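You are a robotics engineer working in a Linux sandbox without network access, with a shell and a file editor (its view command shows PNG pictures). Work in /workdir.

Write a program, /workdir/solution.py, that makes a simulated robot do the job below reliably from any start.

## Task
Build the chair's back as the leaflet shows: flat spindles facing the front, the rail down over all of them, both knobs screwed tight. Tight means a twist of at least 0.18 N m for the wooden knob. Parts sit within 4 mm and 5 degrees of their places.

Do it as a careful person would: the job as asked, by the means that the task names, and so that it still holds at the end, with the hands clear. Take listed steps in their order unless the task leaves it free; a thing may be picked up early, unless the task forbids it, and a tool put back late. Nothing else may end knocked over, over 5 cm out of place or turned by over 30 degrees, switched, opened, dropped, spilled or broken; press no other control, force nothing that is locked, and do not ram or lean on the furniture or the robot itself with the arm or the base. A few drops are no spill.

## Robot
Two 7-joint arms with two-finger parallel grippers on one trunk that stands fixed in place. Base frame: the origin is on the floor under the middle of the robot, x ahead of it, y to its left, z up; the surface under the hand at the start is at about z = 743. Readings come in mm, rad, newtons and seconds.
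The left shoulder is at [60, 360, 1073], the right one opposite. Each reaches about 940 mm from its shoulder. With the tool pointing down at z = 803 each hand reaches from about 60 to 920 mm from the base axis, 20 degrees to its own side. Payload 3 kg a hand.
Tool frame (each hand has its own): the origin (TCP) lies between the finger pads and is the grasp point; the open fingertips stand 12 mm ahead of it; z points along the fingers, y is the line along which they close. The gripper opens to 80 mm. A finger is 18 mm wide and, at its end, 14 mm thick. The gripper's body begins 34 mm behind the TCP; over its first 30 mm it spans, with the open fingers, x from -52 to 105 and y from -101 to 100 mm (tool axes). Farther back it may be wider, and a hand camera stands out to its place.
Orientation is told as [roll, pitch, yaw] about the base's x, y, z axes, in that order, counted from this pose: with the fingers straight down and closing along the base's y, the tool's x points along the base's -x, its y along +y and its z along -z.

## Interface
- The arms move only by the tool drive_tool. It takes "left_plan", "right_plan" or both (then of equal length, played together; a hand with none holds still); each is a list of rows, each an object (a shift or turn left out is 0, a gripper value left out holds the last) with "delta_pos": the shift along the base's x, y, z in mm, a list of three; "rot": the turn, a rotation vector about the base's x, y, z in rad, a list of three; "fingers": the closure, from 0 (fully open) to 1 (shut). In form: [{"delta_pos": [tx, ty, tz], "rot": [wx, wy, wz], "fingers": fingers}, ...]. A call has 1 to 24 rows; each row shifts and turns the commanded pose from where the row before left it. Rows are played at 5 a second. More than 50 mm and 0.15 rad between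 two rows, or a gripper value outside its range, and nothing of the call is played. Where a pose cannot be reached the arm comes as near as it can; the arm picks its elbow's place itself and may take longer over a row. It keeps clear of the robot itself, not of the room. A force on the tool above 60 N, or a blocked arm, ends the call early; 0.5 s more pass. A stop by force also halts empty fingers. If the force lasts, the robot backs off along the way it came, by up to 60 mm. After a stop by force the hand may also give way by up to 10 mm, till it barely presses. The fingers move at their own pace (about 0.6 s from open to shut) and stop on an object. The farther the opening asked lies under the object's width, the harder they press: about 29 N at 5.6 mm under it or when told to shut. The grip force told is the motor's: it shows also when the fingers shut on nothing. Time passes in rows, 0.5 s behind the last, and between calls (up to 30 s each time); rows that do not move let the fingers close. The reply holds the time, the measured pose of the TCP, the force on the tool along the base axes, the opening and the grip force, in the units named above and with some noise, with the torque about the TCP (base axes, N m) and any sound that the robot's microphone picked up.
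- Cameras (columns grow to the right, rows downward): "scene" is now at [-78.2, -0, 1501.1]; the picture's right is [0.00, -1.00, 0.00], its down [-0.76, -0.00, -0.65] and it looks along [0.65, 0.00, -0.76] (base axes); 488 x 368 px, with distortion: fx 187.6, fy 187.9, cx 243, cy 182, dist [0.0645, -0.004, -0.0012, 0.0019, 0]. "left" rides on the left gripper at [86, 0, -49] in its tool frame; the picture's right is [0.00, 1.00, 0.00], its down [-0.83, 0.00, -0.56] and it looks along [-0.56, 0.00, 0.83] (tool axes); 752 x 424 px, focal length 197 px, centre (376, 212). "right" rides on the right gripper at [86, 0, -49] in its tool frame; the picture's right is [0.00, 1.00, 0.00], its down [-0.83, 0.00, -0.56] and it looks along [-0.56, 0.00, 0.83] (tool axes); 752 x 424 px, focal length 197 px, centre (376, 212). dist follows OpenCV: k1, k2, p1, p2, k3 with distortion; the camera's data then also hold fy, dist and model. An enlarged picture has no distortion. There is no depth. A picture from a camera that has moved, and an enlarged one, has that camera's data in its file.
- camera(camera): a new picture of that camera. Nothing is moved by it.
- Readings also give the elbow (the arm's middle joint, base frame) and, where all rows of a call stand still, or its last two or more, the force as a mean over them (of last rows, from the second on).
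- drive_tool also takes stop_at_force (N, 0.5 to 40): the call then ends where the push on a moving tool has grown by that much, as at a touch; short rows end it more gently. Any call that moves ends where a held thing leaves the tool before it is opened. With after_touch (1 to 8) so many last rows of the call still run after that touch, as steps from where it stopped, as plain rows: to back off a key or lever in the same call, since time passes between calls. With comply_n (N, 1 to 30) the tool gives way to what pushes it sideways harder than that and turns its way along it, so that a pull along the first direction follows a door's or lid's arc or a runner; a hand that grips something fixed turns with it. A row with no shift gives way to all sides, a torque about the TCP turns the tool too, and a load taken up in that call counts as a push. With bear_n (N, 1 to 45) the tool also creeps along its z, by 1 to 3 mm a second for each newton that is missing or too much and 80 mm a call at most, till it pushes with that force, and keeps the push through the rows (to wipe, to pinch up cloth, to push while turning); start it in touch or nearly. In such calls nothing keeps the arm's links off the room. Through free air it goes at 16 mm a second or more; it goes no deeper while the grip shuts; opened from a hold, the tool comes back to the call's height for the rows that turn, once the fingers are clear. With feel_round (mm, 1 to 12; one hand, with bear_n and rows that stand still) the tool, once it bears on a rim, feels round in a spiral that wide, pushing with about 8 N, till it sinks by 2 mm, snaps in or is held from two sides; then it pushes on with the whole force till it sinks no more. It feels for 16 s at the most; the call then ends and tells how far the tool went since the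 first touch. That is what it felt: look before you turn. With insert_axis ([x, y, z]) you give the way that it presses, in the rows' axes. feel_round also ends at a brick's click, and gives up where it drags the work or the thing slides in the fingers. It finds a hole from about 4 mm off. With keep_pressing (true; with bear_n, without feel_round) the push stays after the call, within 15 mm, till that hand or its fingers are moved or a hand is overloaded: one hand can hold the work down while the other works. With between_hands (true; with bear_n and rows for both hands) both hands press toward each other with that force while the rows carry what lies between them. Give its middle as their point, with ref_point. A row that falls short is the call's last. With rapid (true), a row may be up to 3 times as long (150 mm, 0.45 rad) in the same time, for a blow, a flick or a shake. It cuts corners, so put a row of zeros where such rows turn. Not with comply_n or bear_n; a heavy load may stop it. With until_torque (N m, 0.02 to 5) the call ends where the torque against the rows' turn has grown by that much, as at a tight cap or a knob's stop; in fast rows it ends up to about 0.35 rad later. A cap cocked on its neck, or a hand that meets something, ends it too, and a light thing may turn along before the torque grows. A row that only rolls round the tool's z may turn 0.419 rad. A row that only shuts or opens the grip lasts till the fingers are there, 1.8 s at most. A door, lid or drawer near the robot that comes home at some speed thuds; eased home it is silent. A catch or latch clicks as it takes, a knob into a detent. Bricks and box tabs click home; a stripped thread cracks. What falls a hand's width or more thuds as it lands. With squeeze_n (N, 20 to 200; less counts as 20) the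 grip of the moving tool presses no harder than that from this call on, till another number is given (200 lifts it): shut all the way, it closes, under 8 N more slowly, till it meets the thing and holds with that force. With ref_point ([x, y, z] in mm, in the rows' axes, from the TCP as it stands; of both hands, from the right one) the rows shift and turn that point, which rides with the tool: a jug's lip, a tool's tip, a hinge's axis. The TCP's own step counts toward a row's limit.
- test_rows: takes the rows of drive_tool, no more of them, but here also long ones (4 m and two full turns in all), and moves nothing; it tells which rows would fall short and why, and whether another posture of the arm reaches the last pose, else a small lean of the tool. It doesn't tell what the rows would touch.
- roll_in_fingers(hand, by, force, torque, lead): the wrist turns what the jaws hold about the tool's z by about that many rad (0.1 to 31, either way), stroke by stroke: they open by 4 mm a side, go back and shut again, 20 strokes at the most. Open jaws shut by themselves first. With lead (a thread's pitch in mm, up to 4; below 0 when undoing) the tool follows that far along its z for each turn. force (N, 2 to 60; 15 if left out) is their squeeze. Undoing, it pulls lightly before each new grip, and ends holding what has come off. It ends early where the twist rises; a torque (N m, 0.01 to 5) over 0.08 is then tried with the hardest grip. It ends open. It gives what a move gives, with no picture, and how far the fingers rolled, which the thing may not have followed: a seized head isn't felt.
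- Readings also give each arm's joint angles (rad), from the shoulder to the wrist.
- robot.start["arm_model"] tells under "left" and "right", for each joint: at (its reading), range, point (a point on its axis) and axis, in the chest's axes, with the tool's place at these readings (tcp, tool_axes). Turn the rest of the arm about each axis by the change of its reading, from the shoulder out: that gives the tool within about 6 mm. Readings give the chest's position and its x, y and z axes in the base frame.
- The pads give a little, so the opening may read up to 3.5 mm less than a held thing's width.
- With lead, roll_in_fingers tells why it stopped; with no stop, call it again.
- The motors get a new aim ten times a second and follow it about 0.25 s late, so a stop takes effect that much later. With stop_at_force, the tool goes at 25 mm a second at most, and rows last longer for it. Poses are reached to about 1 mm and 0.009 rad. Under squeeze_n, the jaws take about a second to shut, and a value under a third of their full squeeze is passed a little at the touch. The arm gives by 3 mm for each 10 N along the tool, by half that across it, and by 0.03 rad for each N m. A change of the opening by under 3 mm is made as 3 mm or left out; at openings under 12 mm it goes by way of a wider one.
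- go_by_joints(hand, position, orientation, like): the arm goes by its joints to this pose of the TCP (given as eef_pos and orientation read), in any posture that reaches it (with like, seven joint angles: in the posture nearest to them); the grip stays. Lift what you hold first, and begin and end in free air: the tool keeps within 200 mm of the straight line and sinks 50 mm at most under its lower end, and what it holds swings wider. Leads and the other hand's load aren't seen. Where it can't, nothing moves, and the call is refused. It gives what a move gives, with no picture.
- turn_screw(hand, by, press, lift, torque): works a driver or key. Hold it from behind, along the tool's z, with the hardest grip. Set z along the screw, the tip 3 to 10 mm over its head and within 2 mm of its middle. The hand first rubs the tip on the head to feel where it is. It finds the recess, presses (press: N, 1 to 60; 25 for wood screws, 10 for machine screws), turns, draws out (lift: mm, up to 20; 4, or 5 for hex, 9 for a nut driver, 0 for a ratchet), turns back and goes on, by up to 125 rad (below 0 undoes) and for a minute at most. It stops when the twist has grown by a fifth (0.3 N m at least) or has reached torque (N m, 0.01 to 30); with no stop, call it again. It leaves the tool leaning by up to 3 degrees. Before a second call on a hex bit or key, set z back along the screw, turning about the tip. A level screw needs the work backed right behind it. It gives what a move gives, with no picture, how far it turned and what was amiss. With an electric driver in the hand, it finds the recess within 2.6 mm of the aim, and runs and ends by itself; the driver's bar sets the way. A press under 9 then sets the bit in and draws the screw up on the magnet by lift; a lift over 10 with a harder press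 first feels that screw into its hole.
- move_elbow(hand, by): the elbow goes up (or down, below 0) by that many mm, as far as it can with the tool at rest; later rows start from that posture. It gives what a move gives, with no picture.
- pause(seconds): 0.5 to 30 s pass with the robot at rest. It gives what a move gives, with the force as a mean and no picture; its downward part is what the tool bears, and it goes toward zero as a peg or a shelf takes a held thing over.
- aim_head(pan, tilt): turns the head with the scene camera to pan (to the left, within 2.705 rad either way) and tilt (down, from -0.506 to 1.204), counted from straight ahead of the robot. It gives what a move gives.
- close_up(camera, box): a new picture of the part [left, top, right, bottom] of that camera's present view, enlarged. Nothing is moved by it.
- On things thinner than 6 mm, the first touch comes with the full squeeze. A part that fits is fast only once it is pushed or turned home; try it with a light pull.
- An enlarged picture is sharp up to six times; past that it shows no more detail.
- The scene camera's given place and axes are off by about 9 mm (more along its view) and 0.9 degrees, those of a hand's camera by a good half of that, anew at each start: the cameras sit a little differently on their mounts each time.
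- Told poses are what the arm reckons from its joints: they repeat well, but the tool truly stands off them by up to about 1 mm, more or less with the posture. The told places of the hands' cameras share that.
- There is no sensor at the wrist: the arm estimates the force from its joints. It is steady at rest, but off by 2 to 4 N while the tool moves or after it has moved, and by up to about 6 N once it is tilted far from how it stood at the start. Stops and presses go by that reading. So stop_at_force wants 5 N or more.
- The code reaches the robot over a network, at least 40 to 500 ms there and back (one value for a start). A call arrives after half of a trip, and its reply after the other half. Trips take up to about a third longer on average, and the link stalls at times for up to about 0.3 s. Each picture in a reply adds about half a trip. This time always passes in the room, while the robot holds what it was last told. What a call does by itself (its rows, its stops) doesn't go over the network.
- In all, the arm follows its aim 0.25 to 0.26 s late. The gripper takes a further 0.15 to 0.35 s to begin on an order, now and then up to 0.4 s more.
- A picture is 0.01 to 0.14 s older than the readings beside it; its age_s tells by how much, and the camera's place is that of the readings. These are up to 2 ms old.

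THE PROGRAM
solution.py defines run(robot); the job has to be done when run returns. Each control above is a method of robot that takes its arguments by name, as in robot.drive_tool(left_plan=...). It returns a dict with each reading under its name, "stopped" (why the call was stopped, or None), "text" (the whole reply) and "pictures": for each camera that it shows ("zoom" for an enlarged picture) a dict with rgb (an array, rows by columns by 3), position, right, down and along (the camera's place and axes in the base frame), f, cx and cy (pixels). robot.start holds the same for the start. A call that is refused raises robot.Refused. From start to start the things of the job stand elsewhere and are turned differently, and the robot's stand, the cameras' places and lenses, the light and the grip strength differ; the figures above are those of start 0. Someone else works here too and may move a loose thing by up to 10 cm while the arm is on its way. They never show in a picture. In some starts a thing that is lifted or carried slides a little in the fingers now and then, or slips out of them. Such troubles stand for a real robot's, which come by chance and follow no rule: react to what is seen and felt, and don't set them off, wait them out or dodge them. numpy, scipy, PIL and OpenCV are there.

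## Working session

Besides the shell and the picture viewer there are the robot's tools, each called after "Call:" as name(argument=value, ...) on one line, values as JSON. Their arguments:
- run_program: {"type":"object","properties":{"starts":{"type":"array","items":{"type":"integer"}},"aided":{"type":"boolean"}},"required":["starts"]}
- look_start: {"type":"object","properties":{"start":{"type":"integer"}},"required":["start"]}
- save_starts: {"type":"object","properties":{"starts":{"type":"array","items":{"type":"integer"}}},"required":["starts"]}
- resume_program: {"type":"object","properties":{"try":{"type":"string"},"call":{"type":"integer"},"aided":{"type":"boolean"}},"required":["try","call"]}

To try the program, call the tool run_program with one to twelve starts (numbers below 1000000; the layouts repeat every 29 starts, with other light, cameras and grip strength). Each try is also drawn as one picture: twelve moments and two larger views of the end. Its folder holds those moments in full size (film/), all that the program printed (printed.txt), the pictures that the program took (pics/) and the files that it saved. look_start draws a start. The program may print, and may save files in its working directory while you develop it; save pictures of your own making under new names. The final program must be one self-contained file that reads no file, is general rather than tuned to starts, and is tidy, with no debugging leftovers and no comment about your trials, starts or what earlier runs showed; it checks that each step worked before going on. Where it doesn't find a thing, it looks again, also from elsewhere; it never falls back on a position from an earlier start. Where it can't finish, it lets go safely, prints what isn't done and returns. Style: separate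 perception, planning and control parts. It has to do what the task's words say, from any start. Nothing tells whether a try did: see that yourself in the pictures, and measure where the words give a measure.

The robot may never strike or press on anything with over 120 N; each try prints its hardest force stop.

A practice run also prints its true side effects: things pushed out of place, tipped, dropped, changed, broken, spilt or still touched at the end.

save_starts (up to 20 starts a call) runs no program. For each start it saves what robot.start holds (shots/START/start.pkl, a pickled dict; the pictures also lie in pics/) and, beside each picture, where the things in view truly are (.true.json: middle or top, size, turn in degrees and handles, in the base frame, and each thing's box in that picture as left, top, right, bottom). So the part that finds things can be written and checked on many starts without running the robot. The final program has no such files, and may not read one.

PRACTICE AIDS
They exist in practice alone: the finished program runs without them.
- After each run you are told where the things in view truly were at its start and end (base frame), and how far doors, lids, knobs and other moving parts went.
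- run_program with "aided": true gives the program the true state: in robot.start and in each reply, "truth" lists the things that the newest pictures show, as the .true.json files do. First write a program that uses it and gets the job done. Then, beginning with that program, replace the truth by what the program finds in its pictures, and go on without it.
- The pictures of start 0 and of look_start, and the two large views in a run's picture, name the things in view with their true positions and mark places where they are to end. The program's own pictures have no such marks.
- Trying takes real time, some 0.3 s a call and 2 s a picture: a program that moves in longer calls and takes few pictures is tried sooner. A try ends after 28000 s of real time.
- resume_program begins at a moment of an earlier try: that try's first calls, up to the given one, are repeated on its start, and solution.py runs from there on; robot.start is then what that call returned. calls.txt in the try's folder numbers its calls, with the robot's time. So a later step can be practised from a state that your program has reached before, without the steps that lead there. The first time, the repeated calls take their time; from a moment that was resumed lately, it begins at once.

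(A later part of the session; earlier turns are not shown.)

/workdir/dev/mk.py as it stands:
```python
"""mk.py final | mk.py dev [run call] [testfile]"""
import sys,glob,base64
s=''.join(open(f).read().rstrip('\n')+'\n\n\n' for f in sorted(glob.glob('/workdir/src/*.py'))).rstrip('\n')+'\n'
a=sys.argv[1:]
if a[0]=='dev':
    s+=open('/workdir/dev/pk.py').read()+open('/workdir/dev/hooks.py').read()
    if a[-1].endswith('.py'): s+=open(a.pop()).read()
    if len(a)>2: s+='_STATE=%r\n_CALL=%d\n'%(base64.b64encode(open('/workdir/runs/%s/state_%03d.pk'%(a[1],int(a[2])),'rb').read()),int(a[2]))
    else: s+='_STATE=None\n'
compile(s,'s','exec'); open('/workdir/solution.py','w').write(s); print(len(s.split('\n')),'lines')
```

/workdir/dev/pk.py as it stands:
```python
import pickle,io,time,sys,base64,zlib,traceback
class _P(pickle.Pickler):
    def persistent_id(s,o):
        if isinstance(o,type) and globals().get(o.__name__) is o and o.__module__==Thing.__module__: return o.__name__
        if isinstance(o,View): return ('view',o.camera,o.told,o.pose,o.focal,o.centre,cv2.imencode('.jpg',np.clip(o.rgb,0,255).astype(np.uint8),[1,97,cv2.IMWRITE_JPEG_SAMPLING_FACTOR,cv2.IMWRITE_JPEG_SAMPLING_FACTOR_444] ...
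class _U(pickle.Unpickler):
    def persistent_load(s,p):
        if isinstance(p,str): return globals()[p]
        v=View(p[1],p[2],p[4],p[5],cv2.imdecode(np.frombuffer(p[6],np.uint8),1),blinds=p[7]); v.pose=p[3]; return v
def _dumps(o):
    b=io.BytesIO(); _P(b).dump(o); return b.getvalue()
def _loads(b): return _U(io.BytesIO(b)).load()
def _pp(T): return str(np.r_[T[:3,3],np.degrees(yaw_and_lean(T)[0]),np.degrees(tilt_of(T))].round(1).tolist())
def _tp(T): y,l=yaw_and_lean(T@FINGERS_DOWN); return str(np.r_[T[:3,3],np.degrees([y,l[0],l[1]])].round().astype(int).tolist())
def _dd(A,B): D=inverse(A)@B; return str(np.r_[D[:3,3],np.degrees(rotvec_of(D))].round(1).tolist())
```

```bash
cd /workdir && cat src/f_job.py src/e2_hands.py
```

```text
# ======================================================================================
# The job
# ======================================================================================


class Job:
    """Does the leaflet's steps in their order, one move of one part at a time."""

    LOOKOUTS = [mirrored(440, 320, 1250, 0.0), mirrored(640, 420, 1240, -0.5), mirrored(520, 170, 1240, 0.9)]
    MOST_STEPS, MOST_TROUBLES = 120, 20

    def __init__(self, robot):
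        self.rig, self.world = Rig(robot), World()
        self.arms = self.rig.arms
        self.eyes = Eyes(self.rig, self.world)
        self.hands = Hands(self.rig, self.world, self.eyes)
        self.unsure, self.flats_checked = True, False

    def go_both(self, poses):
        self.hands.go({self.arms[name]: pose for name, pose in poses.items()}, 80)

    def find_bearings(self):
        """Finds the seat, and calibrates the cameras on it from several sides."""
        for lookout in self.LOOKOUTS:
            self.go_both(lookout)
            views = self.eyes.overview(["scene", *HANDS], 1)
            seat = find_seat(views, TABLE_HEIGHT)
            if seat:
                break
        else:
            raise Trouble("the seat does not show")
        for poses in calibration_poses(seat.pose[:3, 3]):
            self.go_both(poses)
            views += [self.rig.photograph(name, carry(seat.pose, HOLES), 30) for name in HANDS]
        self.go_both(Hands.IDLE)
        if not self.eyes.calibrate(seat, views):
            raise Trouble("the views of the seat do not agree")

    def look_around(self):
        """Takes stock of the table, from more places as long as a part is missing.

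        A hand that holds a part stays where it is, low over the table; then only the seat is looked for."""
        empty = [name for name, arm in self.arms.items() if not arm.held]
        for name in empty:
            self.hands.rest(self.arms[name])
        views = self.eyes.overview(["scene", *empty])
        self.unsure = not self.eyes.follow_seat(views)
        for lookout in self.LOOKOUTS * (len(empty) == len(HANDS)):
            self.go_both(lookout)
            views += self.eyes.overview(HANDS)
            self.unsure = not self.eyes.follow_seat(views)
            if not self.unsure:
                self.eyes.take_stock(views)
                if not self.world.missing():
                    break
        if self.unsure:
            raise Trouble("the seat does not show")

    def advance(self, kind):
        """Does the next move toward getting a part of this kind to its place."""
        held = [arm.held for arm in self.arms.values() if arm.held]
        things = held or self.world.every(kind, "loose", "standing")
        if not things:
            raise Trouble(f"a {NAMES[kind]} does not show")
        planner = Planner(self.world, self.arms)
        transfer = planner.next_transfer(things) or held and planner.setting_aside(held[0])
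        drag = not held and kind != "knob" and planner.making_room(things, transfer)
        if drag:
            self.unsure = True
            self.hands.drag(drag.arm, drag.pose, drag.offset)
            return
        if not transfer:
            raise Trouble(f"there is no way to move the {NAMES[things[0].kind]}")
        arm, grasp, target = transfer.arm, transfer.grasp, transfer.target
        pose = grasp.tool_at(target.pose) if held else grasp.tool_to_take(transfer.thing)
        try:
            if not held:
                self.hands.take(arm, transfer.thing, grasp)
            elif target.next_hold:
                self.hands.hand_over(arm, target)
            else:
                self.hands.put(arm, target)
                self.unsure = kind == "rail" and not arm.held
        except Trouble:
            arm.missed.append(pose)
            raise

    def doubt_flats(self):
        """Has the flat spindles looked at once more, since they cannot be turned once the rail is on."""
        for flat in self.world.every("flat", "fitted"):
            flat.state = "standing"
        self.flats_checked = True

    def tighten(self, knob):
        plan = Planner(self.world, self.arms).screwing(knob)
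        if not plan:
            raise Trouble("neither hand can turn the knob")
        self.hands.screw(plan.arm, knob, plan.middle, plan.sweep)
        self.unsure = True

    def step(self):
        """Does what is next; tells whether anything was left to do."""
        if self.world.seat is None:
            self.find_bearings()
        elif self.unsure:
            self.look_around()
        elif self.world.next_kind() == "rail" and not self.flats_checked:
            self.doubt_flats()
        elif self.world.every("knob", "fitted"):
            self.tighten(self.world.every("knob", "fitted")[0])
        elif self.world.next_kind():
            self.advance(self.world.next_kind())
        else:
            return False
        return True

    def build(self):
        troubles = []
        for _ in range(self.MOST_STEPS):
            try:
                if not self.step():
                    return
            except Trouble as trouble:
                print(f"Looking again: {trouble}.")
                self.unsure = True
                self.flats_checked = bool(self.world.every("rail", "held", "standing", "fitted"))
                troubles.append(str(trouble))
                if len(troubles) > self.MOST_TROUBLES or troubles[-5:] == troubles[-1:] * 5:
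                    return

    def wind_up(self):
        """Puts down what the hands still hold, takes them clear, and says what is not done."""
        for arm in sorted(self.arms.values(), key=lambda arm: not arm.held):
            with suppress(Trouble):
                if arm.held:
                    self.look_around()
                    aside = Planner(self.world, self.arms).setting_aside(arm.held)
                    if aside:
                        self.hands.put(arm, aside.target)
            with suppress(Trouble):
                if arm.held:
                    self.hands.set_down(arm)
            with suppress(Trouble):
                self.hands.rest(arm)
        left = {kind: count - len(self.world.every(kind, "tight" if kind == "knob" else "fitted"))
                for kind, count in PARTS.items()}
        undone = [f"{count} x {NAMES[kind]}" for kind, count in left.items() if count > 0]
        print(f"Not done: {', '.join(undone)}." if undone else "The chair's back is built.")


def run(robot):
    job = Job(robot)
    try:
        job.build()
    finally:
        job.wind_up()
class Hands:
    """The skills of the two hands: going, taking, handing over, putting and screwing."""

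    IDLE = mirrored(420, 600, 1230, -1.1, 0.4)
    FREE_TWIST, FIRM_TWIST = 0.07, 1.7 * TIGHT_TWIST  # what a loose knob reads at most, and a surely tight one at least

    def __init__(self, rig, world, eyes):
        self.rig, self.world, self.eyes = rig, world, eyes

    def other(self, arm):
        return self.rig.arms[OTHER[arm.name]]

    def play(self, paths, openings=None, **options):
        """Drives the arms and makes sure that they still hold what they held; gives why it stopped, or None."""
        stopped = self.rig.drive(paths, openings, **options)
        for arm in self.rig.arms.values():
            if arm.held and arm.opening < 3:
                lost, arm.held = arm.held, None
                self.world.forget(lost)
                raise Trouble(f"the {NAMES[lost.kind]} has slipped out of the {arm.name} hand")
        return stopped

    def slide(self, arm, goal, **options):
        return self.play({arm: path_through(arm.aim, [], goal)}, **options)

    def set_fingers(self, arm, opening):
        self.play({arm: [arm.aim]}, {arm: opening})

    def ease_in(self, arm, goal):
        """Goes the last stretch to a pose, ready to stop at a touch; tells whether it got there.

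        The force is only an estimate, so a first light stop is not believed."""
        if self.slide(arm, goal, stop_at_force=10) and gap_between(arm.pose, goal)[0] > 3:
            self.slide(arm, goal, stop_at_force=16)
        return gap_between(arm.pose, goal)[0] < 4

    def right_elbow(self, arm):
        """Undoes the drift of an elbow to the side, for which the hand rises if it lacks room."""
        pose = arm.aim
        plan = arm.elbow_lean > 0.3 and Planner(self.world, self.rig.arms).pilot(arm).righting(pose, arm.joints)
        if plan and np.abs(plan[1] - arm.joints).max() > 0.25:
            if not is_near(plan[0], pose, 1, 0.01) and self.slide(arm, plan[0]):
                raise Trouble("a move was stopped")
            self.rig.take_posture(arm, plan[1])
            if not is_near(arm.aim, pose, 1, 0.01):
                self.slide(arm, pose)

    def go(self, goals, opening=0):
        """Takes one arm, or both at once, to goals on paths that touch nothing."""
        planner = Planner(self.world, self.rig.arms)
        paths = {arm: planner.route(arm, goal, opening, len(goals) == 1) for arm, goal in goals.items()}
        if not all(paths.values()):
            for arm in goals:
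                self.right_elbow(arm)
            raise Trouble("there is no free path")
        if self.play(paths, {arm: opening for arm in goals if opening and not arm.held}):
            raise Trouble("a move was stopped")
        for arm, goal in goals.items():
            self.right_elbow(arm)
            if not is_near(arm.pose, goal, 4, 0.03) and is_near(arm.pose, goal, 20, 0.15):
                self.slide(arm, goal)
            if not is_near(arm.pose, goal, 6, 0.05):
                raise Trouble("a move fell short")

    def rest(self, arm):
        """Takes an empty hand out of the way, to where its camera looks at the chair from the side."""
        if not is_near(arm.aim, self.IDLE[arm.name], 10, 0.1):
            self.go({arm: self.IDLE[arm.name]}, 80)

    def close_on(self, arm, thing, grasp, back):
        """Goes in to a grasp from the offset `back`, shuts the fingers, and checks that the thing is between them."""
        goal = grasp.tool_to_take(thing)
        start, near = shift(back) @ goal, shift(32 * unit(back)) @ goal
        approach = path_through(arm.aim, [], start) + path_through(start, [], near)
        pilot = Planner(self.world, self.rig.arms).pilot(arm)
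        if pilot.posture_after(approach + path_through(near, [], goal), arm.joints) is None:
            raise Trouble(f"the {arm.name} arm has no room to take the {NAMES[thing.kind]}")
        if not self.play({arm: approach}) and self.ease_in(arm, goal):
            self.set_fingers(arm, 0)
            if max(4, grasp.width - 6) < arm.opening < grasp.width + 4:
                arm.hold(thing, grasp)
                return
            self.set_fingers(arm, grasp.opening)
        self.slide(arm, start)
        raise Trouble(f"the {arm.name} hand has missed the {NAMES[thing.kind]}")

    def take(self, arm, thing, grasp):
        """Picks a thing up, unless a close look shows it in its place, or so far off that it needs a new plan."""
        self.rest(self.other(arm))
        expected = replace(thing)
        self.go({arm: raised(grasp.tool_to_take(thing), rise_over(thing))}, grasp.opening)
        if not self.eyes.look_at(arm, thing):
            raise Trouble(f"the {NAMES[thing.kind]} is not where it was")
        if self.world.sits_right(thing):
            thing.state = "fitted"
        elif thing.kind == expected.kind and is_near(thing.pose, expected.pose, 8, 0.25):
            self.close_on(arm, thing, grasp, rise_over(thing) * EZ)
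            self.slide(arm, raised(arm.aim, 65 if thing.kind == "rail" else 45))

    def hand_over(self, giver, target):
        """Passes a spindle to the other hand, which takes it by the tenon."""
        taker, spindle, hold = self.other(giver), giver.held, target.next_hold
        self.rest(taker)
        self.go({giver: giver.grasp.tool_at(target.pose)})
        self.eyes.locate_in_hand(giver, [self.rig.photograph(name, spindle.points, 30) for name in HANDS])
        self.go({taker: hold.tool_at(spindle.pose @ shift(55 * EZ))}, hold.opening)
        if not self.eyes.locate_in_hand(giver, [self.rig.photograph(name, spindle.points, 20) for name in HANDS]):
            raise Trouble("the spindle does not show in the hand")
        self.close_on(taker, spindle, hold, 55 * spindle.pose[:3, 2])
        giver.held = None
        self.set_fingers(giver, 45)
        self.slide(giver, giver.aim @ shift(-60 * EZ))

    def lower(self, arm, target):
        """Lowers a held thing from where it hovers until it bears; tells whether it has found its way down."""
        thing, goal = arm.held, arm.grasp.tool_at(target.pose)
        enough = goal[2, 3] + {"rail": 5.0, "knob": 3.5}.get(thing.kind, 14.0)
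        self.slide(arm, raised(goal, target.depth + 7))
        goal = shift((target.pose - thing.pose)[:3, 3] * (1, 1, 0)) @ goal
        descent = path_through(arm.aim, [goal[:3, 3] + (target.depth + 4) * EZ], raised(goal, -4))
        if self.play({arm: descent}, stop_at_force=12) and arm.position[2] > enough:
            self.slide(arm, descent[-1], stop_at_force=12)
        if arm.position[2] > enough and thing.kind not in SPINDLES and target.state != "loose":
            self.play({arm: [arm.aim] * 3}, bear_n=8, feel_round=3, insert_axis=[0.0, 0.0, -1.0])
        return arm.position[2] < enough

    def put(self, arm, target):
        """Brings a held thing to its target, lets go of it there, and looks whether it stays.

        If it has slid far in the fingers, it is kept for a new plan."""
        thing, planned = arm.held, arm.grasp.tool_at(target.pose)
        self.rest(self.other(arm))
        for attempt in range(4):
            hover = target.lookout(thing.kind, arm.grasp)
            self.go({arm: hover})
            if not self.eyes.line_up(arm, target, attempt > 0):
                raise Trouble(f"the {NAMES[thing.kind]} or its place does not show")
            if not is_near(arm.grasp.tool_at(target.pose), planned, 12, 0.12):
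                return
            if is_near(target.lookout(thing.kind, arm.grasp), hover, 5, 0.06):
                if self.lower(arm, target):
                    break
                self.slide(arm, raised(arm.aim, hover[2, 3] - arm.aim[2, 3]), stop_at_force=30)
        else:
            raise Trouble(f"the {NAMES[thing.kind]} does not go down")
        arm.held = None
        thing.pose, thing.state, thing.base, thing.place = target.pose, target.state, target.base, target.place
        self.set_fingers(arm, arm.grasp.opening)
        self.slide(arm, raised(arm.aim, rise_over(thing)))
        if not self.eyes.look_at(arm, thing):
            raise Trouble(f"the {NAMES[thing.kind]} has not stayed where it was put")
        if thing.state == "fitted" and not self.world.sits_right(thing):
            thing.state = "standing"

    def drag(self, arm, pose, offset):
        """Takes the seat by the tenon of a post and slides it over the table."""
        seat = self.world.seat
        local = inverse(seat.pose) @ pose
        self.rest(self.other(arm))
        self.go({arm: raised(pose, 50)}, 40)
        if not self.eyes.look_at(arm, seat):
            raise Trouble("the seat is not where it was")
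        pose = seat.pose @ local
        self.slide(arm, raised(pose, 45))
        if self.ease_in(arm, pose):
            self.set_fingers(arm, 0)
            self.slide(arm, shift(offset) @ pose, stop_at_force=25)
            self.set_fingers(arm, 40)
        self.slide(arm, raised(arm.aim, 70))

    def set_down(self, arm):
        """Lowers a held thing straight down until it bears, and lets go of it."""
        start = arm.aim
        self.slide(arm, raised(start, self.world.table - arm.held.points[:, 2].min()), stop_at_force=8)
        self.world.forget(arm.held)
        arm.held = None
        self.set_fingers(arm, arm.grasp.opening)
        self.slide(arm, start)

    def stroke(self, arm, middle, sweep, pace, **options):
        """Grips a knob and turns it clockwise by `pace` a row; gives how far it went and the twist held at the end."""
        def sweeping(first, last, step):
            angles = np.linspace(first, last, int(abs(last - first) / step) + 2)[1:]
            return [upright(middle[:3, 3], angle) @ shift(-middle[:3, 3]) @ middle for angle in angles]

        def angle():
            return bearing((arm.aim @ inverse(middle))[:3, 0])

        fastest = 0.38 if tilt_of(middle @ FINGERS_DOWN) < 0.1 else 0.14
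        pace = min(pace, fastest)
        self.play({arm: sweeping(angle(), sweep, fastest)}, rapid=True)
        self.set_fingers(arm, 0)
        gripped = arm.opening > 24
        self.play({arm: [raised(pose, -THREAD_PITCH) for pose in sweeping(sweep, -sweep, pace)]}, rapid=True, **options)
        loaded = arm.torque[2]
        self.set_fingers(arm, 42)
        if not gripped:
            raise Trouble("the knob is not between the fingers")
        return sweep - angle(), loaded - arm.torque[2]

    def nip_up(self, arm, middle):
        """Turns a knob on in a few short strokes, unless it is firm sooner; gives the twist that it holds.

        Slick pads creep on a knob before it feels firm; they drive it harder in the longer, brisker strokes."""
        twists = [0.0]
        for sweep in (0.08, 0.08, 0.15, 0.27, 0.27, 0.27):
            twists.append(self.stroke(arm, middle, sweep, sweep / 2)[1])
            surest = max(np.mean(twists[-2:]), twists[-1] - 2 * self.FREE_TWIST)
            if surest > self.FIRM_TWIST:
                return surest
        return np.mean(twists[2:])

    def run_down(self, arm, middle, sweep, travel):
        """Turns a knob down its thread; tells whether it ends tight.

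        The last turn is slow, since a stop from speed jolts the chair and with it the spindles."""
        advance, lead = 0.0, THREAD_PITCH / (2 * np.pi)
        while advance < travel + 3 * THREAD_PITCH:
            pose = raised(middle, -min(advance, travel))
            pace = 0.38 if advance + 2 * sweep * lead < travel - THREAD_PITCH else 0.055
            angle, twist = self.stroke(arm, pose, sweep, pace, until_torque=0.3 + 0.25 * pace)
            advance += lead * (angle if angle > sweep else 2.0)
            if angle < 2 * sweep - 0.05 or twist > self.FIRM_TWIST or advance > travel + THREAD_PITCH / 2:
                enough = self.FREE_TWIST if advance > travel + THREAD_PITCH else self.FIRM_TWIST
                if self.nip_up(arm, pose) > enough:
                    return True
        return False

    def screw(self, arm, knob, middle, sweep):
        """Screws a knob tight, and looks whether it is down on the rail."""
        self.rest(self.other(arm))
        self.go({arm: raised(middle, 45)}, 42)
        if not self.eyes.look_at(arm, knob):
            raise Trouble("the knob is not on its stud")
        middle = shift(carry(knob.pose, KNOB_GRIP * EZ) - middle[:3, 3]) @ middle
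        height = knob.pose[2, 3] - self.world.seat.pose[2, 3] - KNOB_SEAT
        travel = THREAD_LENGTH if height > THREAD_LENGTH - 2 else max(0.0, height - 1)
        tight = self.ease_in(arm, middle) and self.run_down(arm, middle, sweep, travel)
        self.slide(arm, raised(arm.aim, 50))
        knob.pose, knob.state = raised(knob.pose, -travel), "tight"
        if not (self.eyes.look_at(arm, knob) and self.world.sits_right(knob) and tight):
            knob.state = "fitted"
            raise Trouble("the knob has not come tight")
```

```bash
cd /workdir && python3 dev/mk.py dev && cat dev/kt.sh && cat dev/lg.sh && ls runs | tail -15
```

```text
2436 lines
#!/bin/bash
# true knob and flat yaws through the screwing
for d in "$@"; do echo -n "== $d"; awk '/SCREW/{printf "\n %s sw%s:",$4,$11; on=1; tot=0; x=substr($5,2)+0; y=$6+0; y0=""} on&&/ true /{for(i=4;i<=NF;i++){split(substr($i,2),a,"[,:]"); if($i~/^w/&&(a[1]-x)^2+(a[2]-y)^2<400) w=a[3]+0; if($i~/^f/) printf " f%d",a[3]}} !on&&/ true /&&/ w/{split($NF,a,":"); w=a[2]+0} on&&y0==""{y0=w; printf " from %d",w} on&&/stopped/{st=1} on&&/twist/{split($4,a,"/"); tot+=a[1]; if(tot>35||st) printf " %s%s@%d",st?"S":(a[1]>.6?"L":""),a[2],(y0-w+540)%360-180; st=0} on&&/heard/{printf " HEARD"} /follow|TROUBLE|END|TAKE/{on=0}' /workdir/runs/$d/log.txt; echo; done
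#!/bin/bash
# lg.sh run from to [grep -v pattern]
d=$(ls -d /workdir/runs/$1 /workdir/runs/*_start$1 2>/dev/null | tail -1)
awk -v a=${2:-0} -v b=${3:-9999} '$1>=a && $1<=b' $d/log.txt | grep -Ev "${4:-zzz}" | sed -E 's/(left|right) joints allow[^]]*]//; s/ +/ /g; s/, /,/g; s/[a-z]+_[0-9]+_([0-9]+).pk/#\1/; s/^([0-9]+) [0-9]+s/\1/' | cut -c1-190
016_start7
016_start9
017_start4
018_start4
019_start0
019_start1
020_start10
020_start11
020_start12
020_start2
020_start23
020_start26
020_start4
020_start6
021_start23
```

Call:
run_program(starts=[8,13,14,17,18,20,21,22,25,27,28,4], aided=true)

```text
start 8: the program ran to its end; ended at 817 s after 528 calls; force stops 0; side effects: none; picture: runs/022_start8/film.png
truly, at the start (base frame, mm): chair seat middle [537.0, -31.0, 858.0], turned -85.0 degrees; round spindle middle [408.0, -369.0, 846.0], turned -84.0 degrees; flat spindle middle [599.0, -349.0, 846.0], turned -108.0 degrees; round spindle middle [456.0, -364.0, 846.0], turned -84.0 degrees; flat spindle middle [647.0, -345.0, 846.0], turned -84.0 degrees; round spindle middle [504.0, -359.0, 846.0], turned -84.0 degrees; flat spindle middle [818.0, -294.0, 747.0], turned -155.0 degrees; round spindle middle [552.0, -354.0, 846.0], turned -84.0 degrees; top rail middle [512.0, 242.0, 759.0], turned 4.0 degrees; wooden knob middle [392.0, 347.0, 755.0], turned -81.0 degrees; wooden knob middle [520.0, 358.0, 755.0], turned -52.0 degrees; spindle block middle [552.0, -354.0, 759.0], turned 6.0 degrees; leaflet middle [877.0, 374.0, 874.0], turned -83.0 degrees
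truly, at the end (base frame, mm): chair seat middle [537.0, -31.0, 858.0], turned -85.0 degrees; round spindle middle [653.0, 111.0, 846.0], turned -131.0 degrees; flat spindle middle [687.0, -18.0, 846.0], turned -85.0 degrees; round spindle middle [680.0, 25.0, 846.0], turned -70.0 degrees; flat spindle middle [684.0, -107.0, 846.0], turned -85.0 degrees; round spindle middle [688.0, -63.0, 846.0], turned -70.0 degrees; flat spindle middle [669.0, 68.0, 846.0], turned 95.0 degrees; round spindle middle [675.0, -152.0, 846.0], turned -71.0 degrees; top rail middle [659.0, -21.0, 944.0], turned -85.0 degrees; wooden knob middle [661.0, -199.0, 976.0], turned -126.0 degrees; wooden knob middle [631.0, 156.0, 976.0], turned -89.0 degrees
Looking again: the views of the seat do not agree.
Looking again: the flat spindle has slipped out of the right hand.
The chair's back is built.

start 13: the program ran to its end; ended at 688 s after 444 calls; force stops 0; side effects: none; picture: runs/022_start13/film.png
truly, at the start (base frame, mm): chair seat middle [485.0, -6.0, 847.0], turned -87.0 degrees; round spindle middle [361.0, -295.0, 835.0], turned -84.0 degrees; flat spindle middle [552.0, -275.0, 835.0], turned -108.0 degrees; round spindle middle [408.0, -290.0, 835.0], turned -84.0 degrees; flat spindle middle [599.0, -270.0, 835.0], turned -84.0 degrees; round spindle middle [456.0, -285.0, 835.0], turned -84.0 degrees; flat spindle middle [754.0, -315.0, 737.0], turned 149.0 degrees; round spindle middle [504.0, -280.0, 835.0], turned -84.0 degrees; top rail middle [480.0, 296.0, 749.0], turned 7.0 degrees; wooden knob middle [347.0, 367.0, 745.0], turned -101.0 degrees; wooden knob middle [541.0, 387.0, 745.0], turned -104.0 degrees; leaflet middle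 [799.0, 439.0, 863.0], turned -86.0 degrees; spindle block middle [504.0, -280.0, 748.0], turned 6.0 degrees
truly, at the end (base frame, mm): chair seat middle [485.0, -6.0, 847.0], turned -87.0 degrees; round spindle middle [605.0, 133.0, 835.0], turned -72.0 degrees; flat spindle middle [620.0, 90.0, 835.0], turned -86.0 degrees; round spindle middle [630.0, 46.0, 835.0], turned -72.0 degrees; flat spindle middle [629.0, -86.0, 835.0], turned -86.0 degrees; round spindle middle [635.0, -42.0, 835.0], turned -87.0 degrees; flat spindle middle [635.0, 2.0, 835.0], turned -86.0 degrees; round spindle middle [619.0, -131.0, 835.0], turned -87.0 degrees; top rail middle [607.0, 1.0, 934.0], turned -87.0 degrees; wooden knob middle [603.0, -178.0, 966.0], turned -148.0 degrees; wooden knob middle [584.0, 178.0, 966.0], turned -142.0 degrees
The chair's back is built.

start 14: the program ran to its end; ended at 699 s after 438 calls; force stops 0; side effects: none; picture: runs/022_start14/film.png
truly, at the start (base frame, mm): chair seat middle [477.0, -70.0, 863.0], turned -84.0 degrees; round spindle middle [378.0, -391.0, 851.0], turned -76.0 degrees; flat spindle middle [564.0, -344.0, 851.0], turned -100.0 degrees; round spindle middle [425.0, -379.0, 851.0], turned -76.0 degrees; flat spindle middle [611.0, -333.0, 851.0], turned -76.0 degrees; round spindle middle [471.0, -368.0, 851.0], turned -76.0 degrees; flat spindle middle [754.0, -296.0, 752.0], turned -148.0 degrees; round spindle middle [518.0, -356.0, 851.0], turned -76.0 degrees; top rail middle [473.0, 221.0, 764.0], turned 6.0 degrees; wooden knob middle [420.0, 294.0, 760.0], turned -60.0 degrees; wooden knob middle [550.0, 321.0, 760.0], turned -98.0 degrees; spindle block middle [518.0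, -356.0, 764.0], turned 14.0 degrees; leaflet middle [802.0, 349.0, 879.0], turned -83.0 degrees
truly, at the end (base frame, mm): chair seat middle [477.0, -70.0, 863.0], turned -84.0 degrees; round spindle middle [590.0, 74.0, 851.0], turned -114.0 degrees; flat spindle middle [626.0, -55.0, 851.0], turned -84.0 degrees; round spindle middle [619.0, -12.0, 851.0], turned -69.0 degrees; flat spindle middle [625.0, -144.0, 851.0], turned -84.0 degrees; round spindle middle [628.0, -99.0, 851.0], turned -69.0 degrees; flat spindle middle [607.0, 31.0, 851.0], turned 96.0 degrees; round spindle middle [617.0, -189.0, 851.0], turned -70.0 degrees; top rail middle [599.0, -58.0, 949.0], turned -84.0 degrees; wooden knob middle [603.0, -237.0, 981.0], turned -105.0 degrees; wooden knob middle [567.0, 118.0, 981.0], turned -121.0 degrees
The chair's back is built.

start 17: the program ran to its end; ended at 912 s after 512 calls; force stops 0; side effects: none; picture: runs/022_start17/film.png
truly, at the start (base frame, mm): chair seat middle [542.0, -56.0, 851.0], turned -88.0 degrees; round spindle middle [412.0, -363.0, 839.0], turned -106.0 degrees; flat spindle middle [597.0, -415.0, 839.0], turned -130.0 degrees; round spindle middle [458.0, -376.0, 839.0], turned -106.0 degrees; flat spindle middle [643.0, -428.0, 839.0], turned -106.0 degrees; round spindle middle [504.0, -389.0, 839.0], turned -106.0 degrees; flat spindle middle [803.0, -338.0, 741.0], turned -2.0 degrees; round spindle middle [550.0, -402.0, 839.0], turned -106.0 degrees; top rail middle [537.0, 235.0, 753.0], turned -1.0 degrees; wooden knob middle [417.0, 322.0, 749.0], turned -168.0 degrees; wooden knob middle [642.0, 355.0, 749.0], turned -61.0 degrees; spindle block middle [550.0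, -402.0, 752.0], turned -16.0 degrees; leaflet middle [878.0, 297.0, 867.0], turned -88.0 degrees
truly, at the end (base frame, mm): chair seat middle [541.0, -57.0, 851.0], turned -88.0 degrees; round spindle middle [665.0, 78.0, 839.0], turned -149.0 degrees; flat spindle middle [692.0, -53.0, 839.0], turned -88.0 degrees; round spindle middle [688.0, -9.0, 839.0], turned -89.0 degrees; flat spindle middle [684.0, -141.0, 839.0], turned -88.0 degrees; round spindle middle [690.0, -97.0, 839.0], turned -88.0 degrees; flat spindle middle [679.0, 35.0, 839.0], turned 92.0 degrees; round spindle middle [673.0, -186.0, 839.0], turned -104.0 degrees; top rail middle [664.0, -54.0, 938.0], turned -88.0 degrees; wooden knob middle [656.0, -232.0, 970.0], turned 151.0 degrees; wooden knob middle [645.0, 124.0, 970.0], turned -103.0 degrees
The chair's back is built.

start 18: the program ran to its end; ended at 674 s after 467 calls; force stops 0; side effects: none; picture: runs/022_start18/film.png
truly, at the start (base frame, mm): chair seat middle [459.0, -136.0, 863.0], turned -87.0 degrees; round spindle middle [327.0, -461.0, 851.0], turned -77.0 degrees; flat spindle middle [514.0, -418.0, 851.0], turned -101.0 degrees; round spindle middle [373.0, -450.0, 851.0], turned -77.0 degrees; flat spindle middle [561.0, -407.0, 851.0], turned -77.0 degrees; round spindle middle [420.0, -439.0, 851.0], turned -77.0 degrees; flat spindle middle [807.0, -288.0, 753.0], turned -178.0 degrees; round spindle middle [467.0, -429.0, 851.0], turned -77.0 degrees; top rail middle [502.0, 170.0, 765.0], turned 8.0 degrees; wooden knob middle [431.0, 286.0, 761.0], turned 103.0 degrees; wooden knob middle [566.0, 299.0, 761.0], turned -125.0 degrees; spindle block middle [467.0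, -429.0, 764.0], turned 13.0 degrees; leaflet middle [834.0, 231.0, 879.0], turned -86.0 degrees
truly, at the end (base frame, mm): chair seat middle [459.0, -136.0, 863.0], turned -87.0 degrees; round spindle middle [578.0, 3.0, 851.0], turned -87.0 degrees; flat spindle middle [608.0, -127.0, 851.0], turned -86.0 degrees; round spindle middle [603.0, -83.0, 851.0], turned -56.0 degrees; flat spindle middle [604.0, -215.0, 851.0], turned -87.0 degrees; round spindle middle [609.0, -171.0, 851.0], turned -72.0 degrees; flat spindle middle [593.0, -40.0, 851.0], turned 94.0 degrees; round spindle middle [594.0, -260.0, 851.0], turned -72.0 degrees; top rail middle [581.0, -129.0, 950.0], turned -87.0 degrees; wooden knob middle [578.0, -307.0, 982.0], turned 59.0 degrees; wooden knob middle [557.0, 48.0, 982.0], turned -156.0 degrees
The chair's back is built.

start 20: the program ran to its end; ended at 721 s after 429 calls; force stops 0; side effects: none; picture: runs/022_start20/film.png
truly, at the start (base frame, mm): chair seat middle [482.0, -108.0, 855.0], turned -5.0 degrees; round spindle middle [310.0, -423.0, 843.0], turned -90.0 degrees; flat spindle middle [502.0, -422.0, 843.0], turned -114.0 degrees; round spindle middle [358.0, -422.0, 843.0], turned -90.0 degrees; flat spindle middle [550.0, -421.0, 843.0], turned -90.0 degrees; round spindle middle [406.0, -422.0, 843.0], turned -90.0 degrees; flat spindle middle [598.0, -421.0, 843.0], turned -66.0 degrees; round spindle middle [454.0, -422.0, 843.0], turned -90.0 degrees; top rail middle [475.0, 211.0, 757.0], turned -2.0 degrees; wooden knob middle [383.0, 301.0, 753.0], turned -71.0 degrees; wooden knob middle [594.0, 304.0, 753.0], turned -110.0 degrees; spindle block middle [454.0,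 -422.0, 756.0], turned 0.0 degrees; leaflet middle [824.0, 297.0, 871.0], turned -100.0 degrees
truly, at the end (base frame, mm): chair seat middle [482.0, -108.0, 855.0], turned -6.0 degrees; round spindle middle [453.0, 43.0, 843.0], turned -81.0 degrees; flat spindle middle [497.0, 41.0, 843.0], turned -5.0 degrees; round spindle middle [540.0, 35.0, 843.0], turned -81.0 degrees; flat spindle middle [408.0, 40.0, 843.0], turned -5.0 degrees; round spindle middle [363.0, 32.0, 843.0], turned -81.0 degrees; flat spindle middle [583.0, 23.0, 843.0], turned -6.0 degrees; round spindle middle [626.0, 6.0, 843.0], turned -20.0 degrees; top rail middle [494.0, 14.0, 942.0], turned -6.0 degrees; wooden knob middle [316.0, 18.0, 974.0], turned -116.0 degrees; wooden knob middle [670.0, -17.0, 974.0], turned -147.0 degrees
The chair's back is built.

start 21: the program ran to its end; ended at 736 s after 432 calls; force stops 0; side effects: none; picture: runs/022_start21/film.png
truly, at the start (base frame, mm): chair seat middle [557.0, -15.0, 861.0], turned 169.0 degrees; round spindle middle [381.0, -354.0, 849.0], turned -76.0 degrees; flat spindle middle [567.0, -306.0, 849.0], turned -100.0 degrees; round spindle middle [428.0, -342.0, 849.0], turned -76.0 degrees; flat spindle middle [614.0, -294.0, 849.0], turned -76.0 degrees; round spindle middle [474.0, -330.0, 849.0], turned -76.0 degrees; flat spindle middle [660.0, -282.0, 849.0], turned -52.0 degrees; round spindle middle [521.0, -318.0, 849.0], turned -76.0 degrees; top rail middle [494.0, 297.0, 762.0], turned 3.0 degrees; wooden knob middle [363.0, 424.0, 758.0], turned -91.0 degrees; wooden knob middle [480.0, 415.0, 758.0], turned -126.0 degrees; spindle block middle [521.0, -318.0, 762.0], turned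 14.0 degrees; leaflet middle [873.0, 406.0, 877.0], turned -93.0 degrees
truly, at the end (base frame, mm): chair seat middle [557.0, -16.0, 861.0], turned 169.0 degrees; round spindle middle [663.0, -166.0, 849.0], turned -146.0 degrees; flat spindle middle [445.0, -137.0, 849.0], turned -12.0 degrees; round spindle middle [404.0, -117.0, 849.0], turned -100.0 degrees; flat spindle middle [529.0, -164.0, 849.0], turned -11.0 degrees; round spindle middle [487.0, -153.0, 849.0], turned -41.0 degrees; flat spindle middle [617.0, -170.0, 849.0], turned -11.0 degrees; round spindle middle [573.0, -169.0, 849.0], turned -86.0 degrees; top rail middle [534.0, -137.0, 947.0], turned 169.0 degrees; wooden knob middle [712.0, -157.0, 979.0], turned 120.0 degrees; wooden knob middle [362.0, -90.0, 979.0], turned -171.0 degrees
The chair's back is built.

start 22: the program ran to its end; ended at 948 s after 500 calls; force stops 0; side effects: none; picture: runs/022_start22/film.png
truly, at the start (base frame, mm): chair seat middle [543.0, -8.0, 861.0], turned 0.0 degrees; round spindle middle [408.0, -419.0, 849.0], turned -71.0 degrees; flat spindle middle [589.0, -355.0, 849.0], turned -95.0 degrees; round spindle middle [453.0, -403.0, 849.0], turned -71.0 degrees; flat spindle middle [634.0, -339.0, 849.0], turned -71.0 degrees; round spindle middle [498.0, -387.0, 849.0], turned -71.0 degrees; flat spindle middle [837.0, -210.0, 750.0], turned 0.0 degrees; round spindle middle [543.0, -371.0, 849.0], turned -71.0 degrees; top rail middle [521.0, 245.0, 762.0], turned 6.0 degrees; wooden knob middle [343.0, 333.0, 758.0], turned 150.0 degrees; wooden knob middle [416.0, 352.0, 758.0], turned -80.0 degrees; spindle block middle [543.0, -371.0, 762.0], turned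 19.0 degrees; leaflet middle [850.0, 388.0, 877.0], turned -85.0 degrees
truly, at the end (base frame, mm): chair seat middle [544.0, -7.0, 861.0], turned 0.0 degrees; round spindle middle [677.0, 120.0, 849.0], turned -120.0 degrees; flat spindle middle [545.0, 143.0, 849.0], turned 1.0 degrees; round spindle middle [589.0, 140.0, 849.0], turned -75.0 degrees; flat spindle middle [633.0, 132.0, 849.0], turned 0.0 degrees; round spindle middle [501.0, 141.0, 849.0], turned -80.0 degrees; flat spindle middle [457.0, 133.0, 849.0], turned -179.0 degrees; round spindle middle [413.0, 121.0, 849.0], turned -75.0 degrees; top rail middle [545.0, 116.0, 947.0], turned 0.0 degrees; wooden knob middle [723.0, 101.0, 979.0], turned 51.0 degrees; wooden knob middle [367.0, 102.0, 979.0], turned -123.0 degrees
Looking again: the round spindle has slipped out of the right hand.
The chair's back is built.

start 25: the program ran to its end; ended at 751 s after 458 calls; force stops 0; side effects: none; picture: runs/022_start25/film.png
truly, at the start (base frame, mm): chair seat middle [500.0, -17.0, 860.0], turned -176.0 degrees; round spindle middle [371.0, -309.0, 848.0], turned -90.0 degrees; flat spindle middle [563.0, -309.0, 848.0], turned -114.0 degrees; round spindle middle [419.0, -309.0, 848.0], turned -90.0 degrees; flat spindle middle [611.0, -309.0, 848.0], turned -90.0 degrees; round spindle middle [467.0, -309.0, 848.0], turned -90.0 degrees; flat spindle middle [659.0, -309.0, 848.0], turned -66.0 degrees; round spindle middle [515.0, -309.0, 848.0], turned -90.0 degrees; top rail middle [535.0, 297.0, 761.0], turned -6.0 degrees; wooden knob middle [435.0, 419.0, 757.0], turned -116.0 degrees; wooden knob middle [605.0, 427.0, 757.0], turned -27.0 degrees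; spindle block middle [515.0, -309.0, 761.0], turned 0.0 degrees
truly, at the end (base frame, mm): chair seat middle [500.0, -18.0, 860.0], turned -176.0 degrees; round spindle middle [641.0, -136.0, 848.0], turned -161.0 degrees; flat spindle middle [511.0, -168.0, 848.0], turned -176.0 degrees; round spindle middle [378.0, -154.0, 848.0], turned -116.0 degrees; flat spindle middle [598.0, -151.0, 848.0], turned -175.0 degrees; round spindle middle [467.0, -168.0, 848.0], turned -101.0 degrees; flat spindle middle [423.0, -164.0, 848.0], turned 3.0 degrees; round spindle middle [555.0, -162.0, 848.0], turned -86.0 degrees; top rail middle [509.0, -140.0, 946.0], turned -176.0 degrees; wooden knob middle [331.0, -139.0, 978.0], turned -162.0 degrees; wooden knob middle [686.0, -114.0, 978.0], turned -82.0 degrees
The chair's back is built.

start 27: the program ran to its end; ended at 788 s after 442 calls; force stops 0; side effects: none; picture: runs/022_start27/film.png
truly, at the start (base frame, mm): chair seat middle [606.0, -138.0, 858.0], turned 179.0 degrees; round spindle middle [384.0, -395.0, 846.0], turned -96.0 degrees; flat spindle middle [575.0, -415.0, 846.0], turned -120.0 degrees; round spindle middle [432.0, -400.0, 846.0], turned -96.0 degrees; flat spindle middle [623.0, -420.0, 846.0], turned -96.0 degrees; round spindle middle [480.0, -405.0, 846.0], turned -96.0 degrees; flat spindle middle [670.0, -425.0, 846.0], turned -72.0 degrees; round spindle middle [527.0, -410.0, 846.0], turned -96.0 degrees; top rail middle [533.0, 174.0, 760.0], turned -2.0 degrees; wooden knob middle [416.0, 284.0, 756.0], turned 78.0 degrees; wooden knob middle [617.0, 293.0, 756.0], turned 57.0 degrees; spindle block middle [527.0, -410.0, 759.0], turned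 -6.0 degrees
truly, at the end (base frame, mm): chair seat middle [605.0, -138.0, 858.0], turned 179.0 degrees; round spindle middle [735.0, -267.0, 846.0], turned -150.0 degrees; flat spindle middle [603.0, -288.0, 846.0], turned 179.0 degrees; round spindle middle [647.0, -286.0, 846.0], turned -90.0 degrees; flat spindle middle [515.0, -278.0, 846.0], turned 179.0 degrees; round spindle middle [471.0, -265.0, 846.0], turned -105.0 degrees; flat spindle middle [691.0, -279.0, 846.0], turned 0.0 degrees; round spindle middle [559.0, -286.0, 846.0], turned -90.0 degrees; top rail middle [603.0, -261.0, 945.0], turned 179.0 degrees; wooden knob middle [426.0, -246.0, 977.0], turned 44.0 degrees; wooden knob middle [782.0, -249.0, 977.0], turned -91.0 degrees
The chair's back is built.

start 28: the program ran to its end; ended at 1068 s after 528 calls; force stops 0; side effects: none; picture: runs/022_start28/film.png
truly, at the start (base frame, mm): chair seat middle [531.0, 71.0, 864.0], turned -86.0 degrees; round spindle middle [385.0, -258.0, 852.0], turned -103.0 degrees; flat spindle middle [572.0, -301.0, 852.0], turned -127.0 degrees; round spindle middle [432.0, -269.0, 852.0], turned -103.0 degrees; flat spindle middle [619.0, -312.0, 852.0], turned -103.0 degrees; round spindle middle [479.0, -280.0, 852.0], turned -103.0 degrees; flat spindle middle [735.0, -263.0, 753.0], turned 174.0 degrees; round spindle middle [525.0, -291.0, 852.0], turned -103.0 degrees; top rail middle [486.0, 341.0, 765.0], turned 6.0 degrees; wooden knob middle [312.0, 436.0, 761.0], turned -36.0 degrees; wooden knob middle [486.0, 457.0, 761.0], turned -74.0 degrees; spindle block middle [525.0, -291.0, 765.0], turned -13.0 degrees
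truly, at the end (base frame, mm): chair seat middle [530.0, 71.0, 864.0], turned -86.0 degrees; round spindle middle [674.0, 126.0, 852.0], turned -100.0 degrees; flat spindle middle [663.0, 169.0, 852.0], turned -85.0 degrees; round spindle middle [647.0, 212.0, 852.0], turned -85.0 degrees; flat spindle middle [676.0, -6.0, 852.0], turned -85.0 degrees; round spindle middle [681.0, 38.0, 852.0], turned -85.0 degrees; flat spindle middle [680.0, 82.0, 852.0], turned 93.0 degrees; round spindle middle [667.0, -51.0, 852.0], turned -85.0 degrees; top rail middle [653.0, 80.0, 950.0], turned -86.0 degrees; wooden knob middle [652.0, -99.0, 982.0], turned -177.0 degrees; wooden knob middle [625.0, 256.0, 982.0], turned -121.0 degrees
Looking again: the flat spindle has slipped out of the left hand.
Looking again: the flat spindle has slipped out of the right hand.
The chair's back is built.

start 4: the program ran to its end; ended at 915 s after 616 calls; force stops 0; side effects: none; picture: runs/022_start4/film.png
truly, at the start (base frame, mm): chair seat middle [467.0, -48.0, 854.0], turned -94.0 degrees; round spindle middle [317.0, -307.0, 841.0], turned -99.0 degrees; flat spindle middle [506.0, -336.0, 841.0], turned -123.0 degrees; round spindle middle [364.0, -314.0, 841.0], turned -99.0 degrees; flat spindle middle [554.0, -343.0, 841.0], turned -99.0 degrees; round spindle middle [412.0, -321.0, 841.0], turned -99.0 degrees; flat spindle middle [694.0, -346.0, 743.0], turned -5.0 degrees; round spindle middle [459.0, -328.0, 841.0], turned -99.0 degrees; top rail middle [567.0, 248.0, 755.0], turned -8.0 degrees; wooden knob middle [360.0, 364.0, 751.0], turned 165.0 degrees; wooden knob middle [595.0, 371.0, 751.0], turned -106.0 degrees; spindle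 block middle [459.0, -328.0, 754.0], turned -9.0 degrees; leaflet middle [898.0, 328.0, 870.0], turned -96.0 degrees
truly, at the end (base frame, mm): chair seat middle [467.0, -47.0, 854.0], turned -94.0 degrees; round spindle middle [603.0, 77.0, 841.0], turned -79.0 degrees; flat spindle middle [617.0, -56.0, 841.0], turned -93.0 degrees; round spindle middle [617.0, -12.0, 841.0], turned -79.0 degrees; flat spindle middle [601.0, -143.0, 841.0], turned -95.0 degrees; round spindle middle [612.0, -100.0, 841.0], turned -92.0 degrees; flat spindle middle [612.0, 32.0, 841.0], turned 88.0 degrees; round spindle middle [586.0, -186.0, 841.0], turned -92.0 degrees; top rail middle [590.0, -54.0, 940.0], turned -94.0 degrees; wooden knob middle [565.0, -231.0, 972.0], turned -13.0 degrees; wooden knob middle [587.0, 124.0, 972.0], turned -119.0 degrees
The chair's back is built.
```

```bash
cd /workdir; chmod +x dev/kt.sh; dev/kt.sh $(ls runs | grep ^022) | cut -c1-330; grep -il "leant" runs/022*/log.txt; grep -h TROUBLE runs/022*/log.txt
```

```text
== 022_start13
 left sw1.9: from -116 f-86 f-86 f-86 S0.05@-1 f-86 0.29@8 0.06@16 0.57@26
 right sw1.9: from -142 S-0.29@-3 0.46@6
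== 022_start14
 left sw1.9: from -107 f-84 f96 S-0.02@1 0.43@9 0.45@14
 right sw1.9: from -84 f-84 f96 S-0.25@9 0.36@18 0.55@21
== 022_start17
 left sw1.9: from -74 f93 f-88 f-88 S-0.03@-95 0.02@-86 -0.09@-77 0.01@-60 -0.05@-29 0.13@2 0.59@29
 right sw1.9: from 179 f-88 f-88 f92 f-88 f92 f-88 S-0.02@-92 -0.03@-83 0.01@-74 f-88 -0.09@-56 -0.09@-25 0.14@6 0.16@25 S-0.34@26 0.23@26 0.15@26 0.42@26 0.29@28
== 022_start18
 left sw1.9: from -136 f-87 S-0.03@11 0.30@15 0.25@16 0.25@16 0.30@19 0.29@20 0.37@20
 right sw1.9: from 77 f-86 S-0.26@-47 0.24@12 0.23@13 0.25@14 0.36@17 0.36@18
== 022_start20
 right sw1.9: from -115 f-5 f-4 f-7 f-5 f-7 S-0.13@5 0.23@14 0.33@23 0.65@32
 left sw1.9: from -91 f-5 S-0.37@8 0.36@16 0.58@25
== 022_start21
 right sw1.9: from -152 f-11 f-11 S-0.30@9 f-11 f-10 0.25@18 0.50@19
 right sw1.9: from 154 f-12 f-11 f-11 S-0.08@3 f-12 0.10@12 0.27@19 f-11 0.61@34
== 022_start22
 left sw1.9: from -95 f-179 S-0.28@9 f1 f1 f-180 0.23@18 f-180 0.38@26 0.49@28
 left sw1.9: from 90 f0 f1 f0 f-179 S-0.26@9 0.25@18 0.18@26 0.81@39
== 022_start25
 right sw1.9: from -142 S-0.10@11 0.46@20
 right sw1.9: from -53 f-176 f3 S-0.01@-150 -0.02@-141 -0.01@-132 -0.01@-115 -0.04@-84 0.00@-53 -0.10@-22 S-0.03@1 0.23@9 0.15@14 0.32@16 0.34@29
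== 022_start27
 right sw1.9: from 62 f180 f180 S-0.28@12 0.45@18
 right sw1.9: from -64 f179 f179 f0 f179 S-0.20@7 f179 0.21@7 0.13@7 f179 0.32@13 0.19@19 0.12@23 0.26@26 S-0.48@26 0.37@26 0.36@27
== 022_start28
 left sw1.9: from -84 f-85 f-85 f93 f93 f-85 f-85 f-84 S-0.12@3 0.26@12 0.21@21 0.85@37
 right sw1.9: from -151 S0.11@9 f-85 0.29@18 0.59@26
== 022_start4
 left sw1.9: from -110 f88 f-93 f88 f-94 L0.26@5 S-0.13@7 0.17@7 0.08@7 0.10@7 -0.04@8 0.08@8 0.13@8 S-0.16@6 0.12@6 0.04@6 0.18@6 0.00@6 0.11@6 0.10@6 S-0.24@6 0.12@6 0.18@6 0.03@6 0.13@6 0.05@6 0.08@6 S-0.25@6 0.14@6 0.14@6 0.14@6 0.11@6 0.04@6 0.14@6 S-0.23@6 0.10@6 0.16@6 0.16@6 0.14@6 0.06@6 0.00@6
 right sw1.9: from -3 f-95 S-0.16@6 0.12@6 0.18@6 0.18@8 0.12@9 0.18@9 0.23@9 f-95 S-0.14@9 0.29@9 0.34@10
== 022_start8
 left sw1.9: from -62 f96 f96 f-85 S-0.35@11 0.43@19 0.59@27
 right sw1.9: from -106 f95 S-0.04@153 S-0.03@179 0.03@-146 -0.05@-115 0.02@-84 0.05@-52 S-0.22@-52 0.65@20
142 253s TROUBLE the round spindle has slipped out of the right hand
85 160s TROUBLE the flat spindle has slipped out of the left hand
160 333s TROUBLE the flat spindle has slipped out of the right hand
23 25s TROUBLE the views of the seat do not agree
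80 119s TROUBLE the flat spindle has slipped out of the right hand
```

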